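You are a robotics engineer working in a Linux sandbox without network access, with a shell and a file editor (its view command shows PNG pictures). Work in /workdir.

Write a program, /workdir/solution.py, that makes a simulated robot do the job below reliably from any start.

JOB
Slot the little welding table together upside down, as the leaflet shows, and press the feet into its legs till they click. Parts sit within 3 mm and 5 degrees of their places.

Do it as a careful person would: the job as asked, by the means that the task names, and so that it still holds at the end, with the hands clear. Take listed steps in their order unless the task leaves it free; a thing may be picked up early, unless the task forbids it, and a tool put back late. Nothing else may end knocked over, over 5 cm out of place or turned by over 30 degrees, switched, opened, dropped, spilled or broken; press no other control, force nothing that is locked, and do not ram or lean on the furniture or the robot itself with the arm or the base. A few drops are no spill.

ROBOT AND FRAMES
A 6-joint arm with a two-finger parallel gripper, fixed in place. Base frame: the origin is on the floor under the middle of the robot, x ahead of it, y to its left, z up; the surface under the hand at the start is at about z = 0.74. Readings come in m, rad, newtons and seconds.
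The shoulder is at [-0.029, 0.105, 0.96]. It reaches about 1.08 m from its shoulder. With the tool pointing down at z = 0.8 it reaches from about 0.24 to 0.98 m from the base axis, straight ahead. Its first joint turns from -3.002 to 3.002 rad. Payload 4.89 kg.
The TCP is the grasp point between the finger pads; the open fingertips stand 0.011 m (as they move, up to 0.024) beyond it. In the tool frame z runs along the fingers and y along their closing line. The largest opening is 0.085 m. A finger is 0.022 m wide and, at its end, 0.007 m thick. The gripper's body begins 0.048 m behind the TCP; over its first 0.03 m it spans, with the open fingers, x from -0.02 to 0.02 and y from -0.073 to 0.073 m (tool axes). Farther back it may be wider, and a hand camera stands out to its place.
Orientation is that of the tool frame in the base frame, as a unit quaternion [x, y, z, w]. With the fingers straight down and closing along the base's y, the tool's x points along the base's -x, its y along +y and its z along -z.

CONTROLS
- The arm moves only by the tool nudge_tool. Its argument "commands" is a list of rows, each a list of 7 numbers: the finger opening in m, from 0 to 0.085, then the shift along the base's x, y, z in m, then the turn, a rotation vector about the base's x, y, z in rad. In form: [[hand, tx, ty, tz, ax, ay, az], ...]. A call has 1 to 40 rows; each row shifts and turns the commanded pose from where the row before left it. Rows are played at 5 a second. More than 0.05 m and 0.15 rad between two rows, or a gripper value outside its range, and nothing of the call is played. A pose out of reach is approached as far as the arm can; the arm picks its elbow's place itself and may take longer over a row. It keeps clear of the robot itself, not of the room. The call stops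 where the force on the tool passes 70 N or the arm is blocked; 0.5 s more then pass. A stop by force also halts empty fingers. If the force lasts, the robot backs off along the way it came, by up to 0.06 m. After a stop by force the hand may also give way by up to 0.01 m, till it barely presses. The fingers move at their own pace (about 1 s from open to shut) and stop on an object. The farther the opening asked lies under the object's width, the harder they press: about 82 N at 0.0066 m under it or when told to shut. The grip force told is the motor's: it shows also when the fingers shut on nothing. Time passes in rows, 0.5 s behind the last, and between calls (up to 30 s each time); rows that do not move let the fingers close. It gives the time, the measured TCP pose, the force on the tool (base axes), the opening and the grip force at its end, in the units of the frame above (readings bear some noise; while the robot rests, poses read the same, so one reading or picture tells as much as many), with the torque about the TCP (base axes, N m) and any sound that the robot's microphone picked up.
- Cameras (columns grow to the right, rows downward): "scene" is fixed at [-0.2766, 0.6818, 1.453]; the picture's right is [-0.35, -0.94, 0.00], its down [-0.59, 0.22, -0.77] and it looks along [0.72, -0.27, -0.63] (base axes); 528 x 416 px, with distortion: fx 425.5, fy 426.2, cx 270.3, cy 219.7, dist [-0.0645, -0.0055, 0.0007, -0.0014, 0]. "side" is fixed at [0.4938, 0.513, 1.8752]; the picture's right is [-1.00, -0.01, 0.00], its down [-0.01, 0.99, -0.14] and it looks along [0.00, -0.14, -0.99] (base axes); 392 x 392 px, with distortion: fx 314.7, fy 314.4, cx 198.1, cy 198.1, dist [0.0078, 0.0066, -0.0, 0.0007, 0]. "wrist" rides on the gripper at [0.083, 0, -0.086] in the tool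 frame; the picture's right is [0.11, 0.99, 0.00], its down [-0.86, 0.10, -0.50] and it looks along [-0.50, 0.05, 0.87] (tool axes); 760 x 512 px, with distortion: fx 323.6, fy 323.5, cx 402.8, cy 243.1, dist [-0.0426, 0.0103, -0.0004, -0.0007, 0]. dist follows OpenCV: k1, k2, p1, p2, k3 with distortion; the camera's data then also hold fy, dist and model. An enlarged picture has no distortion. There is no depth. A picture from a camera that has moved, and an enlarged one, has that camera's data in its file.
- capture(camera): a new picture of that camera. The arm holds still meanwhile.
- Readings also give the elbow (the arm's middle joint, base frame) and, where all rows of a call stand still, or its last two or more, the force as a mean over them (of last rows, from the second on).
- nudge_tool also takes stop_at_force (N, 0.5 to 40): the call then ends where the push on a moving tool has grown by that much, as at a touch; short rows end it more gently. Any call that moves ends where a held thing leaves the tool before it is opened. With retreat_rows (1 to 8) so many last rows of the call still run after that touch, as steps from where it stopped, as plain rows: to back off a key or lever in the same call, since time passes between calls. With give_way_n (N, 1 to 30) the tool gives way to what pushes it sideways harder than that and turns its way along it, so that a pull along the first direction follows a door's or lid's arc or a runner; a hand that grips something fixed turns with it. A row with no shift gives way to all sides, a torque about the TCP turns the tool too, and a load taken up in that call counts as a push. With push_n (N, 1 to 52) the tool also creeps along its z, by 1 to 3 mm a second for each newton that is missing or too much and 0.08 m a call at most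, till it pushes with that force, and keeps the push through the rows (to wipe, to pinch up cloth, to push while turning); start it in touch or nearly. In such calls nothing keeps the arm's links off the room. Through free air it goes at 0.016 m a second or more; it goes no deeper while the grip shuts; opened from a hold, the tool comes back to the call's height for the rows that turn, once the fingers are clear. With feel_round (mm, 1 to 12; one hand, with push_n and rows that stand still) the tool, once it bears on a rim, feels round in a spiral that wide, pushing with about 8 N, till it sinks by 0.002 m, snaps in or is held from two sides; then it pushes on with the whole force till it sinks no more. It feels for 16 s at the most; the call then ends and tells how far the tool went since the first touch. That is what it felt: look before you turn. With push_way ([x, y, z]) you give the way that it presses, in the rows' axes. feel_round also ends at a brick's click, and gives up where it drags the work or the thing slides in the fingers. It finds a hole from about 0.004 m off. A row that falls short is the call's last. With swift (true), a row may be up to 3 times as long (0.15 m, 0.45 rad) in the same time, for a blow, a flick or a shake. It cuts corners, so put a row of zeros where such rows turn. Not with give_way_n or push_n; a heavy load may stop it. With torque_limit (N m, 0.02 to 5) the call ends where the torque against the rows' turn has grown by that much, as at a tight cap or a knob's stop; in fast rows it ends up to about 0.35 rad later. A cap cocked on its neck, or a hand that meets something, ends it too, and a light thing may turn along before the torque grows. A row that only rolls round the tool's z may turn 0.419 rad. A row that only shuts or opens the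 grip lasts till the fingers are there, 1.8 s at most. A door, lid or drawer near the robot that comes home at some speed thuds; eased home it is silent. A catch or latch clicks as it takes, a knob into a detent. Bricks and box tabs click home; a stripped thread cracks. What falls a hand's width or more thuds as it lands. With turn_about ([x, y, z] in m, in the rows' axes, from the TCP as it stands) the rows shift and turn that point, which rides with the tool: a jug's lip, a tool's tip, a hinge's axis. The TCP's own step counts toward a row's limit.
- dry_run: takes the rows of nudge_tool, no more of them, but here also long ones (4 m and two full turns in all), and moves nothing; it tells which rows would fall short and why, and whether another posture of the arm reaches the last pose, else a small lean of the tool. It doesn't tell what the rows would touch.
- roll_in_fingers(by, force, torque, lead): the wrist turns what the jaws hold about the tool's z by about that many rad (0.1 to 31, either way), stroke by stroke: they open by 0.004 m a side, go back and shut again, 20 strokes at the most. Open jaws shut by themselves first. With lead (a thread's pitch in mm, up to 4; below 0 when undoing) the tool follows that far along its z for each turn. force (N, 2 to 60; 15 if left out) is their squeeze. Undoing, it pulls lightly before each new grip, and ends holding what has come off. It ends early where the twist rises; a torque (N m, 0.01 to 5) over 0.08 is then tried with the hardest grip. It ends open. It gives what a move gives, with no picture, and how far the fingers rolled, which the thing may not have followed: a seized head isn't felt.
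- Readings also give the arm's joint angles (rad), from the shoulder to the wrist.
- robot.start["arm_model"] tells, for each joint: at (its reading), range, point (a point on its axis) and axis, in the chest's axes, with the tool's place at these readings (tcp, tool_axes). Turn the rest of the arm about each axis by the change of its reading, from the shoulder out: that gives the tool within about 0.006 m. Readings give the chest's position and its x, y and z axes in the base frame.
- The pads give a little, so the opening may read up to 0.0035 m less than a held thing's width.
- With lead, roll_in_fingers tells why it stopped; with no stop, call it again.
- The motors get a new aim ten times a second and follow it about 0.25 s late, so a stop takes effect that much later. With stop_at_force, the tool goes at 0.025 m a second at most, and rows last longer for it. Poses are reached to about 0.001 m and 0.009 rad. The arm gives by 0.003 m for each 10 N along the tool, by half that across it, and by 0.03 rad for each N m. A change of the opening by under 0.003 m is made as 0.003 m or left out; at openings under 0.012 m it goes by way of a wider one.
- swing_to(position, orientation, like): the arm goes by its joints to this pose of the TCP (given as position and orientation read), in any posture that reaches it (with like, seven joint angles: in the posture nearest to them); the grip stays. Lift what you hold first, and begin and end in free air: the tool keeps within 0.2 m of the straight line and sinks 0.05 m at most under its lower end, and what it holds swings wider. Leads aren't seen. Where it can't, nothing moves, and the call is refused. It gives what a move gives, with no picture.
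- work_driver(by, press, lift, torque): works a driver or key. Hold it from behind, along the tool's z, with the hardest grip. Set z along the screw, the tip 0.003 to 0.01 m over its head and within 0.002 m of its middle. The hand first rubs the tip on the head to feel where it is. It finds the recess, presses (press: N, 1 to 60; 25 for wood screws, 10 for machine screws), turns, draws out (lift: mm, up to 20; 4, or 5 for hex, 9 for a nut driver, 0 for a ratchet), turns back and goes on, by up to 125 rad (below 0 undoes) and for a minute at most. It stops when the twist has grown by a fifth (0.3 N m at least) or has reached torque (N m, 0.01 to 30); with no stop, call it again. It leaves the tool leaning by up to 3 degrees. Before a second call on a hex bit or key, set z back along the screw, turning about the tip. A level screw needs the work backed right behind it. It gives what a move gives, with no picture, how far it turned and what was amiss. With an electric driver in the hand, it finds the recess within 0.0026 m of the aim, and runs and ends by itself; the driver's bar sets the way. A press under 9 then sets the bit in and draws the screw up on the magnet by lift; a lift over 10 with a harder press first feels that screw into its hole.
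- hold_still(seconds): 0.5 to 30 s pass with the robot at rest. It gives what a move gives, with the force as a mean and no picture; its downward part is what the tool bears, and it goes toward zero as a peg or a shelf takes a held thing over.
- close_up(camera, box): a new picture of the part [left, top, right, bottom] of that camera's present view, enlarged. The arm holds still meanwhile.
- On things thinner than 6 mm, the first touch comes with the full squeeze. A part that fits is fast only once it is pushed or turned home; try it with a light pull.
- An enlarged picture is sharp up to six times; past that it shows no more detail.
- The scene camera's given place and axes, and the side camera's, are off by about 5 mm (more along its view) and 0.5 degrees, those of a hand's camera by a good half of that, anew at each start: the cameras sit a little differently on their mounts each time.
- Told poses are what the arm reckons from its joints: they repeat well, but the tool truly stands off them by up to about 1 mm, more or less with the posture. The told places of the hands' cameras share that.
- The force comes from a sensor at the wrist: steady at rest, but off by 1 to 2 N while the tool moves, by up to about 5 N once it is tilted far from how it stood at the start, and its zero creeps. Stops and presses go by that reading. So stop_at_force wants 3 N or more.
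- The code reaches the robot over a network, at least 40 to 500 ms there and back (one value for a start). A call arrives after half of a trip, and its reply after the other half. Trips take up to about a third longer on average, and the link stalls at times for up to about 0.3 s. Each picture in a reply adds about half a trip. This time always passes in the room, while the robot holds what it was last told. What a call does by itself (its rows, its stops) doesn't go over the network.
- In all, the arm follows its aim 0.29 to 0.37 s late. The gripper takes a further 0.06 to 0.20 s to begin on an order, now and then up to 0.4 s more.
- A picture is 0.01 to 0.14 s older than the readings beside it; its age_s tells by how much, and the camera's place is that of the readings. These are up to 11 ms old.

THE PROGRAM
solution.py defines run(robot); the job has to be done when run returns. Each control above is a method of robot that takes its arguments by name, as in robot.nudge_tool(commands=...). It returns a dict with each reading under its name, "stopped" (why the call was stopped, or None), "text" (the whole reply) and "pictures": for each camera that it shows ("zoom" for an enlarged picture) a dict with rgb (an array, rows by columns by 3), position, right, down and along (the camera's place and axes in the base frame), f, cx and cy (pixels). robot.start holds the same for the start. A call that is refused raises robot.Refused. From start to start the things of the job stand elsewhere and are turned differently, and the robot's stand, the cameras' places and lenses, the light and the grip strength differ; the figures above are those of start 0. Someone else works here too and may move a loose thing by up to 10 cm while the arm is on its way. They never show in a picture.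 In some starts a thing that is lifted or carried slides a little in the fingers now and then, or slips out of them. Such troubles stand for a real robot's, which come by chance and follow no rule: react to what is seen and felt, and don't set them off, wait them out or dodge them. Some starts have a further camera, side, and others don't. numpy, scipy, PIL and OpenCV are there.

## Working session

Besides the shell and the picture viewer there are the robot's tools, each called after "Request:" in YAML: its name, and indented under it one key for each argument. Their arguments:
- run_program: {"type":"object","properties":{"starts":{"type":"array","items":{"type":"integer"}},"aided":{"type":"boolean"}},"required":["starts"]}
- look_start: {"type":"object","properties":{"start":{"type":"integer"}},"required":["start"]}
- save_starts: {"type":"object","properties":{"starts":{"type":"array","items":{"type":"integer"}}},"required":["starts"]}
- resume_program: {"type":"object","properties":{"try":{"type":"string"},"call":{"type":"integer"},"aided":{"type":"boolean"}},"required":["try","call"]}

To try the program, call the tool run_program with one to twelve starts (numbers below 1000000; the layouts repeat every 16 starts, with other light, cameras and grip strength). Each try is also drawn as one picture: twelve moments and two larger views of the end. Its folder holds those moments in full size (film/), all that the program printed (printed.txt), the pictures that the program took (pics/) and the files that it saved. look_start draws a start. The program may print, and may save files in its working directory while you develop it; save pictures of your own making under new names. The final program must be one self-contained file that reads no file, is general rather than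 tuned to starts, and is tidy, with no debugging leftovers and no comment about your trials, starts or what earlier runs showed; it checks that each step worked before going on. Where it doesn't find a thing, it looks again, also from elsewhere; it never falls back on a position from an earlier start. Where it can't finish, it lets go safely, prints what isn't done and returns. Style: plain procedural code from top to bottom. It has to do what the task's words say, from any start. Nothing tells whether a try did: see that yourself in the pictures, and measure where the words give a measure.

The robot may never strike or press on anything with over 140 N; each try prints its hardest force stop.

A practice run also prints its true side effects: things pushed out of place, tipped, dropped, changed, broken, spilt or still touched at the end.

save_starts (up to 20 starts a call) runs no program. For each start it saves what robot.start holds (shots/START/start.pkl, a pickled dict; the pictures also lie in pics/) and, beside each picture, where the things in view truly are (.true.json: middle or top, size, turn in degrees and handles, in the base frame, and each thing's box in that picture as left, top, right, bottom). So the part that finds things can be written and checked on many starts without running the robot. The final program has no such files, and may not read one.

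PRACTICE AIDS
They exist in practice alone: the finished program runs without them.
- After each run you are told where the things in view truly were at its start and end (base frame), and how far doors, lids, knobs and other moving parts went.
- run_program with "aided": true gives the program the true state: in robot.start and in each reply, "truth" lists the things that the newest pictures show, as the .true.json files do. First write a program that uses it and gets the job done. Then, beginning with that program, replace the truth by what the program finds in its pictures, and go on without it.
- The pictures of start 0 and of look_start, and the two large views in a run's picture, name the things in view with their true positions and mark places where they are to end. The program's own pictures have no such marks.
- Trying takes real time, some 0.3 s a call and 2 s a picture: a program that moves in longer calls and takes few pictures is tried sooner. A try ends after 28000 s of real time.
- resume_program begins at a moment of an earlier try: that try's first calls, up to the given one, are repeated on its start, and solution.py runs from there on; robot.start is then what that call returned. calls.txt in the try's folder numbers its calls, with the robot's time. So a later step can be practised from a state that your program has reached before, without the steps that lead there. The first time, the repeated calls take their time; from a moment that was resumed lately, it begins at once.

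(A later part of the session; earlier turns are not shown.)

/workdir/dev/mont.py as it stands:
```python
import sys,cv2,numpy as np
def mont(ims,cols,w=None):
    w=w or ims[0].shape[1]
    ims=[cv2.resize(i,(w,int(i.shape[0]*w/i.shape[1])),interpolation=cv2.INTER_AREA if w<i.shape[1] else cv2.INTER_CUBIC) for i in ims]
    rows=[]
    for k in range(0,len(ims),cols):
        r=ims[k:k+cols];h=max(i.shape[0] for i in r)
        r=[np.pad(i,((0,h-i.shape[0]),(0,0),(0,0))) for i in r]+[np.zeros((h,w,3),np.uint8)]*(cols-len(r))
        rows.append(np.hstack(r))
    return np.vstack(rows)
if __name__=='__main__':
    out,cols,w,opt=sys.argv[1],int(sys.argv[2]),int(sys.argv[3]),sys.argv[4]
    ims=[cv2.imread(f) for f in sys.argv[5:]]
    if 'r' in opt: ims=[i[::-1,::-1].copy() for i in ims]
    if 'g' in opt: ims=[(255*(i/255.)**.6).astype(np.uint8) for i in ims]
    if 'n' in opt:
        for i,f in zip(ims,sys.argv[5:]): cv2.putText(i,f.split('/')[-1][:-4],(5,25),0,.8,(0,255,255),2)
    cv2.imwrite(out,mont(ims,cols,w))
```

Request:
run_program:
  starts: [1]
  aided: true

```text
start 1: the program ran to its end; ended at 188 s after 128 calls; force stops 0; side effects: none; picture: runs/006_start1/film.png
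truly, at the start (base frame, m): long rib middle [0.27, 0.598, 0.76], turned -55.0 degrees; cross rib middle [0.616, 0.21, 0.764], turned -55.0 degrees; table leg middle [0.438, 0.809, 0.792], turned -50.0 degrees; long rib middle [0.305, 0.623, 0.76], turned -55.0 degrees; cross rib middle [0.64, 0.175, 0.764], turned -55.0 degrees; table leg middle [0.555, 0.648, 0.792], turned -36.0 degrees; long rib middle [0.34, 0.647, 0.76], turned -55.0 degrees; cross rib middle [0.664, 0.14, 0.764], turned -55.0 degrees; table leg middle [0.455, 0.711, 0.792], turned -61.0 degrees; long rib middle [0.375, 0.671, 0.76], turned -55.0 degrees; cross rib middle [0.688, 0.105, 0.764], turned -55.0 degrees; table leg middle [0.487, 0.602, 0.792], turned -25.0 degrees; rubber foot middle [0.831, 0.131, 0.745], turned 149.0 degrees; rubber foot middle [0.82, 0.035, 0.745], turned 169.0 degrees; rubber foot middle [0.482, 0.121, 0.745], turned -173.0 degrees; rubber foot middle [0.714, 0.312, 0.745], turned 83.0 degrees
truly, at the end (base frame, m): long rib middle [0.271, 0.599, 0.765], turned -56.0 degrees; cross rib middle [0.616, 0.21, 0.764], turned -55.0 degrees; table leg middle [0.438, 0.809, 0.792], turned -50.0 degrees; long rib middle [0.305, 0.623, 0.76], turned -55.0 degrees; cross rib middle [0.64, 0.175, 0.764], turned -55.0 degrees; table leg middle [0.555, 0.648, 0.792], turned -36.0 degrees; long rib middle [0.34, 0.647, 0.76], turned -55.0 degrees; cross rib middle [0.664, 0.14, 0.764], turned -55.0 degrees; table leg middle [0.455, 0.711, 0.792], turned -61.0 degrees; long rib middle [0.375, 0.671, 0.76], turned -55.0 degrees; cross rib middle [0.688, 0.105, 0.764], turned -55.0 degrees; table leg middle [0.487, 0.602, 0.792], turned -25.0 degrees; rubber foot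 middle [0.831, 0.131, 0.745], turned 149.0 degrees; rubber foot middle [0.82, 0.035, 0.745], turned 169.0 degrees; rubber foot middle [0.482, 0.121, 0.745], turned -175.0 degrees; rubber foot middle [0.714, 0.312, 0.745], turned 83.0 degrees
```

```bash
cd /workdir; cat > dev/t3.py <<'E'
import pickle,cv2,numpy as np,sys,glob
from scipy.spatial.transform import Rotation as Rot
np.set_printoptions(precision=1,suppress=True,linewidth=250)
sys.path.insert(0,'dev');from mont import mont
O,L=pickle.load(open(sorted(glob.glob('runs/*/out.pkl'))[-1],'rb'))
P=np.array([.578,.422,.86]);ra=np.array([.518,.422,0]);ra/=np.linalg.norm(ra);ta=np.cross([0,0,1],ra);B=np.array([ra,ta,[0,0,1]]);R0=L[1][2]
for tag in('arrive','still','t','r','yaw','z'):
    l=[x for x in L if x[0]==tag];print(tag)
    c=np.array([np.r_[B@(x[1]-P),Rot.from_matrix(x[2]@R0.T).as_rotvec()[2]] for x in l])*1000
    m=np.array([np.r_[B@(x[3]['position']-P),B@Rot.from_matrix(Rot.from_quat(x[3]['orientation']).as_matrix()@R0.T).as_rotvec()] for x in l])*1000
    print(' cmd',c[:,{'t':1,'r':0,'z':2}.get(tag,3)]);print(m.T if tag in('still','arrive','z') else m.T[[0,1,2,5]])
    if tag in('yaw','t','still'): print(((np.array([x[3]['joint angles'] for x in l])-L[1][3]['joint angles'])*1000).round().astype(int).T[[0,1,3,4,5,6]])
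print((O[0]['position']-O[1]['position'])*1000,(O[0]['right']-O[1]['right'])*1000)
print([(x[0],x[3]['grip_width'],x[3]['finger_force']) for x in L if x[0] in('shut','lift')])
g=lambda c:(255*(c['rgb'][...,::-1]/255.)**.6).astype(np.uint8)
cv2.imwrite('dev/a.png',mont([g(c) for c in O if c['tag']!='a'],3,528));print([(c['tag'],c['f']) for c in O])
E
python3 dev/t3.py
```

```text
arrive
 cmd [0.]
[[-0.3]
 [ 0.1]
 [ 0.1]
 [-1. ]
 [ 1.7]
 [-0.5]]
still
 cmd [0. 0. 0. 0.]
[[-0.3 -0.3 -0.3 -0.3]
 [-0.2 -0.  -0.2 -0.1]
 [ 0.2  0.2  0.2  0.2]
 [ 0.   0.   0.   0. ]
 [ 0.   0.   0.   0. ]
 [-0.5 -0.5 -0.5 -0.5]]
[[0 0 0 0]
 [0 0 0 0]
 [0 0 0 0]
 [0 0 0 0]
 [0 0 0 0]
 [0 0 0 0]]
t
 cmd [ 0.3  0.6  0.9  1.2  1.5  1.8  1.5  1.2  0.9  0.6  0.3  0.  -0.3 -0.6 -0.9 -1.2 -1.5 -1.8 -1.5 -1.2 -0.9 -0.6 -0.3  0. ]
[[-0.3 -0.3 -0.3 -0.9 -0.9 -0.8 -0.9 -0.8 -0.8 -0.3 -0.3 -0.3 -0.3 -1.  -0.9 -0.9 -0.9 -0.4 -0.4  0.1  0.1 -1.  -1.  -0.6]
 [-0.2 -0.2 -0.2  1.3  1.3  1.2  1.3  1.2  1.2 -0.2 -0.2 -0.2 -0.2 -1.  -0.9 -0.9 -0.9 -2.4 -2.4 -1.3 -1.3 -1.1 -1.1 -0.1]
 [ 0.2  0.2  0.2  0.4  0.3  0.3  0.3  0.3  0.3  0.2  0.2  0.2  0.2  0.4  0.4  0.4  0.4  0.2  0.2  0.3  0.3  0.2  0.2  0.2]
 [-0.5 -0.5 -0.5 -0.5 -0.5 -0.5 -0.5 -0.5 -0.5 -0.5 -0.5 -0.5 -0.5 -0.5 -0.5 -0.5 -0.5 -0.5 -0.5 -0.5 -0.5 -0.5 -0.5 -0.5]]
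[[ 0  0  0  1  1  1  1  1  1  0  0  0  0 -2 -2 -2 -2 -4 -4 -2 -2 -2 -2  0]
 [ 0  0  0 -1 -1 -1 -1 -1 -1  0  0  0  0 -1 -1 -1 -1  0  0  0  0 -1 -1  0]
 [ 0  0  0  1  1  1  1  1  1  0  0  0  0  1  1  1  1  0  0 -2 -2  1  1  0]
 [ 0  0  0  2  2  2  2  2  2  0  0  0  0  2  2  2  2  0  0  0  0  2  2  0]
 [ 0  0  0  0  0  0  0  0  0  0  0  0  0  0  0  0  0  0  0  0  0  0  0  0]
 [ 0  0  0  2  2  2  2  2  2  0  0  0  0 -2 -2 -2 -2 -4 -4 -2 -2 -2 -2  0]]
r
 cmd [ 0.3  0.6  0.9  1.2  1.5  1.8  1.5  1.2  0.9  0.6  0.3  0.  -0.3 -0.6 -0.9 -1.2 -1.5 -1.8 -1.5 -1.2 -0.9 -0.6 -0.3  0. ]
[[-0.6 -0.6 -0.6  0.6  0.5  0.5  0.5  0.5  0.5  0.5 -0.8 -0.8 -0.7 -0.7 -2.1 -2.1 -2.1 -2.1 -2.1 -2.1 -2.1 -2.1 -0.4 -0.4]
 [-0.1 -0.1 -0.1 -0.6 -0.5 -0.5 -0.5 -0.5 -0.5 -0.5  0.1  0.1  0.1  0.1 -0.4 -0.4 -0.4 -0.4 -0.4 -0.4 -0.4 -0.4  0.1  0.1]
 [ 0.2  0.2  0.2  0.3  0.3  0.3  0.3  0.3  0.3  0.3  0.3  0.2  0.2  0.2  0.1  0.   0.   0.   0.   0.   0.   0.  -0.1 -0.1]
 [-0.5 -0.5 -0.5 -0.5 -0.5 -0.5 -0.5 -0.5 -0.5 -0.5 -0.5 -0.5 -0.5 -0.5 -0.5 -0.5 -0.5 -0.5 -0.5 -0.5 -0.5 -0.5 -0.5 -0.5]]
yaw
 cmd [  2.   4.   6.   8.  10.   8.   6.   4.   2.   0.  -2.  -4.  -6.  -8. -10.  -8.  -6.  -4.  -2.   0.]
[[-0.4 -0.4 -0.4 -0.4 -0.4 -0.4 -0.4 -0.4 -0.4 -0.4 -0.4 -0.4 -0.4 -0.8 -0.8 -0.8 -0.8 -0.8 -0.8 -0.8]
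 [ 0.1  0.1  0.1  0.1  0.1  0.1  0.1  0.1  0.1  0.1  0.1  0.1  0.1 -0.1 -0.1 -0.1 -0.1 -0.1 -0.1 -0.1]
 [-0.1 -0.1 -0.1 -0.1 -0.1 -0.1 -0.1 -0.1 -0.1 -0.1 -0.1 -0.1 -0.1  1.2  1.2  1.2  1.2  1.2  1.2  1.2]
 [-0.5 -0.5  9.6  9.6  9.6  9.6  9.6  9.6  1.4  1.4  1.4  1.4  1.4 -9.4 -9.4 -9.4 -9.4 -9.4  1.4  1.4]]
[[ 0  0  0  0  0  0  0  0  0  0  0  0  0  0  0  0  0  0  0  0]
 [ 0  0  0  0  0  0  0  0  0  0  0  0  0 -1 -1 -1 -1 -1 -1 -1]
 [ 0  0  0  0  0  0  0  0  0  0  0  0  0 -2  0  0  0  0  0  0]
 [ 0  0  0  0  0  0  0  0  0  0  0  0  0 -1 -1 -1 -1 -1 -1 -1]
 [ 0  0  0  0  0  0  0  0  0  0  0  0  0  0  0  0  0  0  0  0]
 [ 0  0 -9 -9 -9 -9 -9 -9  0  0  0  0  0  9  9  9  9  9  0  0]]
z
 cmd [-1. -2. -3. -4. -5. -4. -3. -2. -1.  0.]
[[-0.6 -0.4 -0.5 -0.6 -0.3 -0.5 -0.7 -0.6 -0.6 -0.6]
 [ 0.  -0.   0.   0.1  0.1  0.   0.1  0.   0.1 -0.1]
 [ 0.  -0.9 -2.  -3.  -4.1 -2.9 -2.1 -0.8  0.   1. ]
 [ 0.   0.   0.   0.   0.   0.   0.   0.   0.   0. ]
 [ 0.   0.   0.   0.   0.   0.   0.   0.   0.   0. ]
 [ 1.4  1.4  1.4  1.4  1.4  1.4  1.4  1.4  1.4  1.4]]
[0. 0. 0.] [0. 0. 0.]
[('shut', 0.0292, 69.6), ('lift', 0.0292, 71.4), ('lift', 0.0292, 71.7), ('shut', 0.0044, 74.8), ('lift', 0.0044, 74.4), ('lift', 0.0044, 74.9)]
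[('a', 349.7), ('a', 349.7), ('foot_above', 806.5), ('foot_heldz', 1386.2), ('foot_side', 3408.3), ('foot_side_x', 3408.3), ('long_above', 806.5), ('long_heldz', 1228.4), ('long_side', 3093.7), ('long_side_x', 3408.3)]
```

View /workdir/dev/a.png

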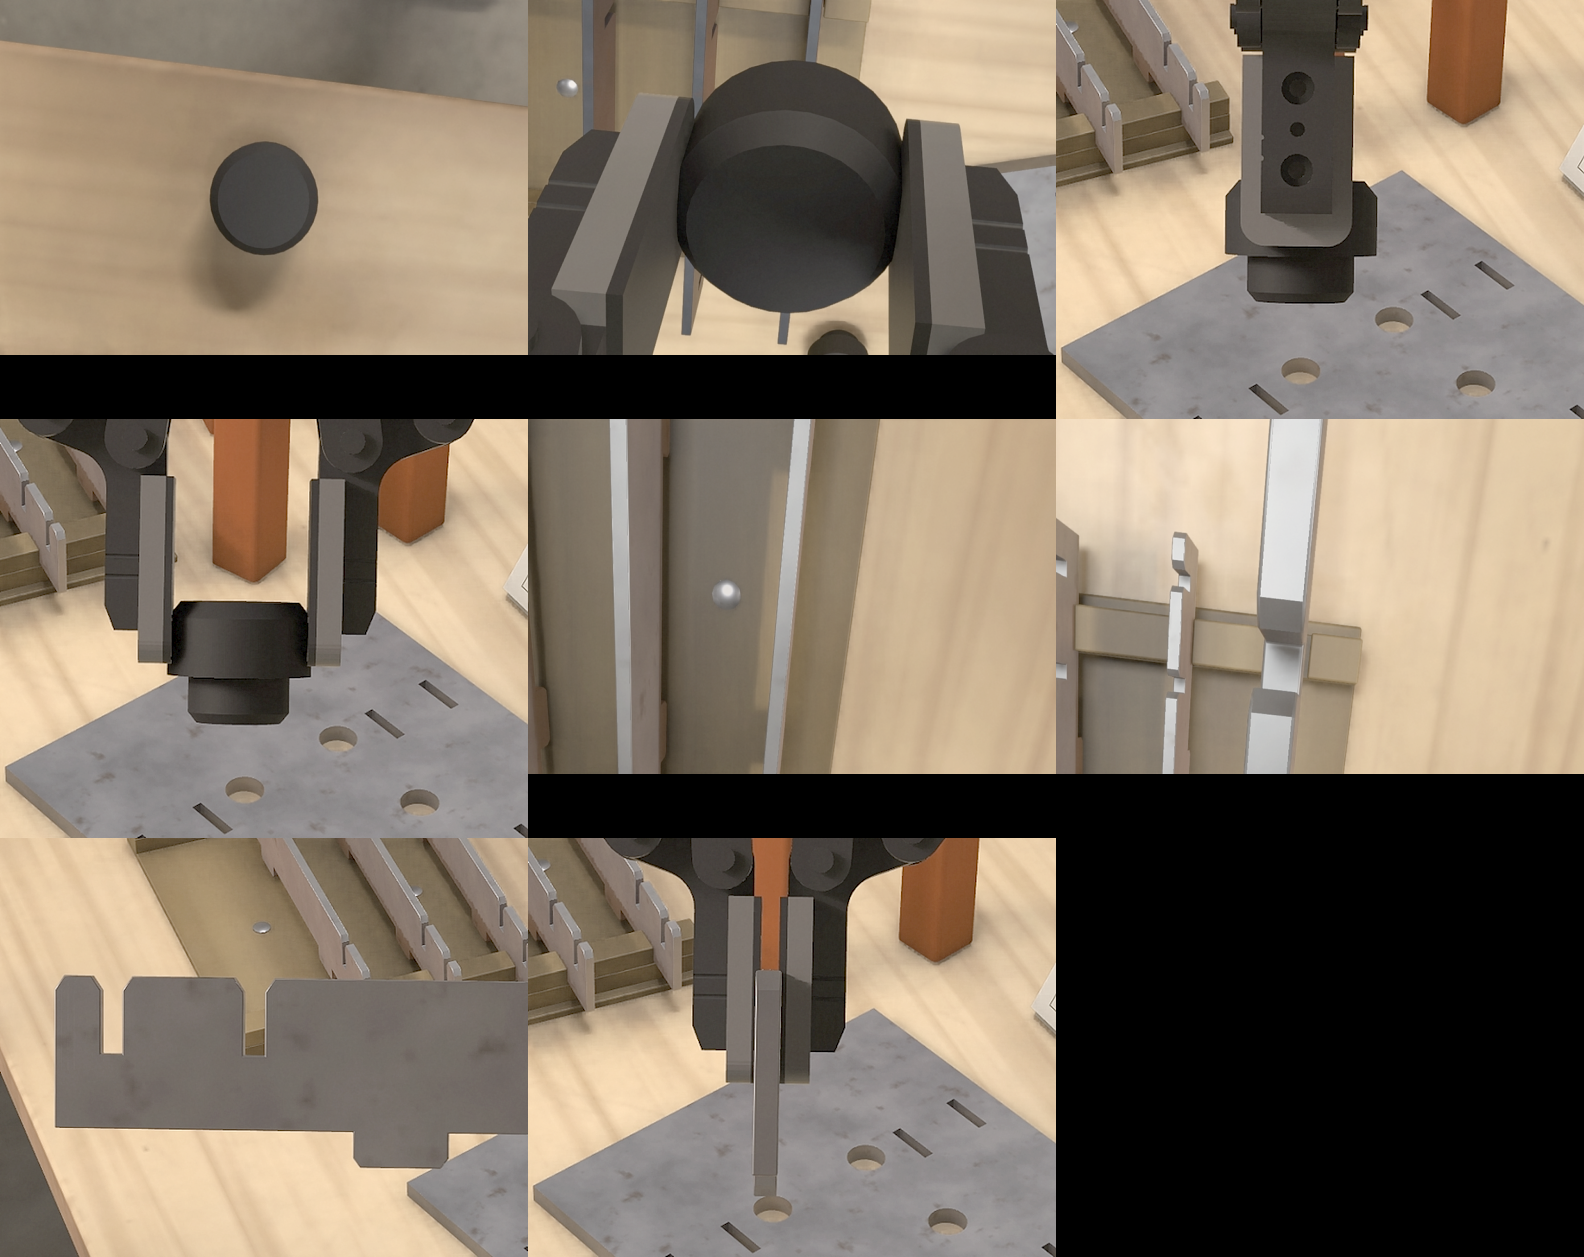

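```bash
cd /workdir
python3 - <<'E'
import json,pickle,numpy as np,os
np.set_printoptions(precision=2,suppress=True,linewidth=250)
for s in sorted(map(int,os.listdir('shots'))):
    d=pickle.load(open(f'shots/{s}/start.pkl','rb'));th={}
    for c in d['pictures']:
        for t in json.load(open(f'shots/{s}/pics/000_{c}.true.json'))['things']: th[(t['name'],tuple(t['centre']))]=t
    G=lambda n:np.array([t['centre'][:2] for t in th.values() if t['name']==n])
    a=np.radians([t['yaw'] for t in th.values() if t['name']=='long rib'][0]);B=np.array([[np.cos(a),np.sin(a)],[-np.sin(a),np.cos(a)]])
    mid=(G('long rib').mean(0)+G('cross rib').mean(0))/2
    c=d['pictures']['scene'];p=(c['position']+c['along']*(.74-c['position'][2])/c['along'][2])[:2]
    f=lambda n:np.r_[((G(n)-mid)@B.T).min(0),((G(n)-mid)@B.T).max(0)]
    if s<16:print(s,B@(mid-[.06,0]),B@(p-mid),B@(G('long rib').mean(0)-mid),f('table leg'),f('rubber foot'))
    else: print(s,B@(p-mid),end=' ')
E
```

```text
0 [-0.11  0.62] [ 0.07 -0.02] [-0.29  0.  ] [-0.36  0.12 -0.21  0.2 ] [ 0.12 -0.14  0.41  0.19]
1 [-0.08  0.58] [-0.01  0.01] [-0.29  0.  ] [-0.37  0.12 -0.17  0.2 ] [ 0.2  -0.16  0.49  0.14]
2 [-0.14  0.65] [-0.15  0.  ] [-0.29  0.  ] [-0.41  0.11 -0.17  0.23] [ 0.07 -0.13  0.35  0.19]
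3 [-0.02  0.74] [-0.05 -0.01] [-0.29  0.  ] [-0.34  0.1  -0.15  0.23] [ 0.09 -0.13  0.43  0.14]
4 [-0.15  0.66] [-0.07 -0.  ] [-0.29 -0.  ] [-0.42  0.09 -0.07  0.28] [ 0.12 -0.11  0.42  0.2 ]
5 [-0.14  0.59] [0.04 0.14] [-0.29 -0.  ] [-0.39  0.15 -0.12  0.21] [ 0.2  -0.09  0.46  0.22]
6 [-0.04  0.57] [-0.01  0.07] [-0.29  0.  ] [-0.33  0.11 -0.18  0.27] [ 0.1  -0.12  0.53  0.31]
7 [-0.13  0.66] [-0.02 -0.02] [-0.29 -0.  ] [-0.43 -0.   -0.14  0.2 ] [ 0.15 -0.14  0.44  0.17]
8 [-0.01  0.63] [-0.04  0.02] [-0.29  0.  ] [-0.31  0.11 -0.06  0.25] [-0.2  -0.11  0.19  0.22]
9 [-0.01  0.7 ] [-0.06  0.02] [-0.29  0.  ] [-0.35  0.04 -0.15  0.16] [-0.04 -0.08  0.32  0.23]
10 [0.05 0.75] [0.02 0.09] [-0.29  0.  ] [-0.43  0.1  -0.2   0.13] [ 0.1  -0.08  0.44  0.17]
11 [-0.05  0.61] [0.   0.08] [-0.29  0.  ] [-0.4   0.1  -0.11  0.21] [ 0.14 -0.17  0.38  0.29]
12 [-0.06  0.6 ] [-0.05 -0.02] [-0.29 -0.  ] [-0.44  0.11 -0.15  0.21] [ 0.09 -0.13  0.23  0.17]
13 [-0.07  0.61] [-0.07  0.11] [-0.29  0.  ] [-0.37  0.1  -0.18  0.2 ] [-0.01 -0.16  0.46  0.19]
14 [0.   0.62] [-0.05  0.07] [-0.29  0.  ] [-0.44  0.1  -0.21  0.18] [ 0.16 -0.12  0.47  0.27]
15 [-0.07  0.64] [-0.04  0.02] [-0.29  0.  ] [-0.44  0.09 -0.17  0.14] [ 0.   -0.11  0.19  0.19]
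16 [-0.07  0.01] 17 [0.05 0.09] 19 [0.07 0.06] 26 [0.13 0.06] 30 [-0.02  0.07] 42 [-0.02  0.06] 46 [-0.04  0.06] 1006 [-0.05  0.03] 5010 [-0.06 -0.  ] 77778 [0.04 0.01] 123456 [0.09 0.03] 999998 [-0.05  0.06] 
```

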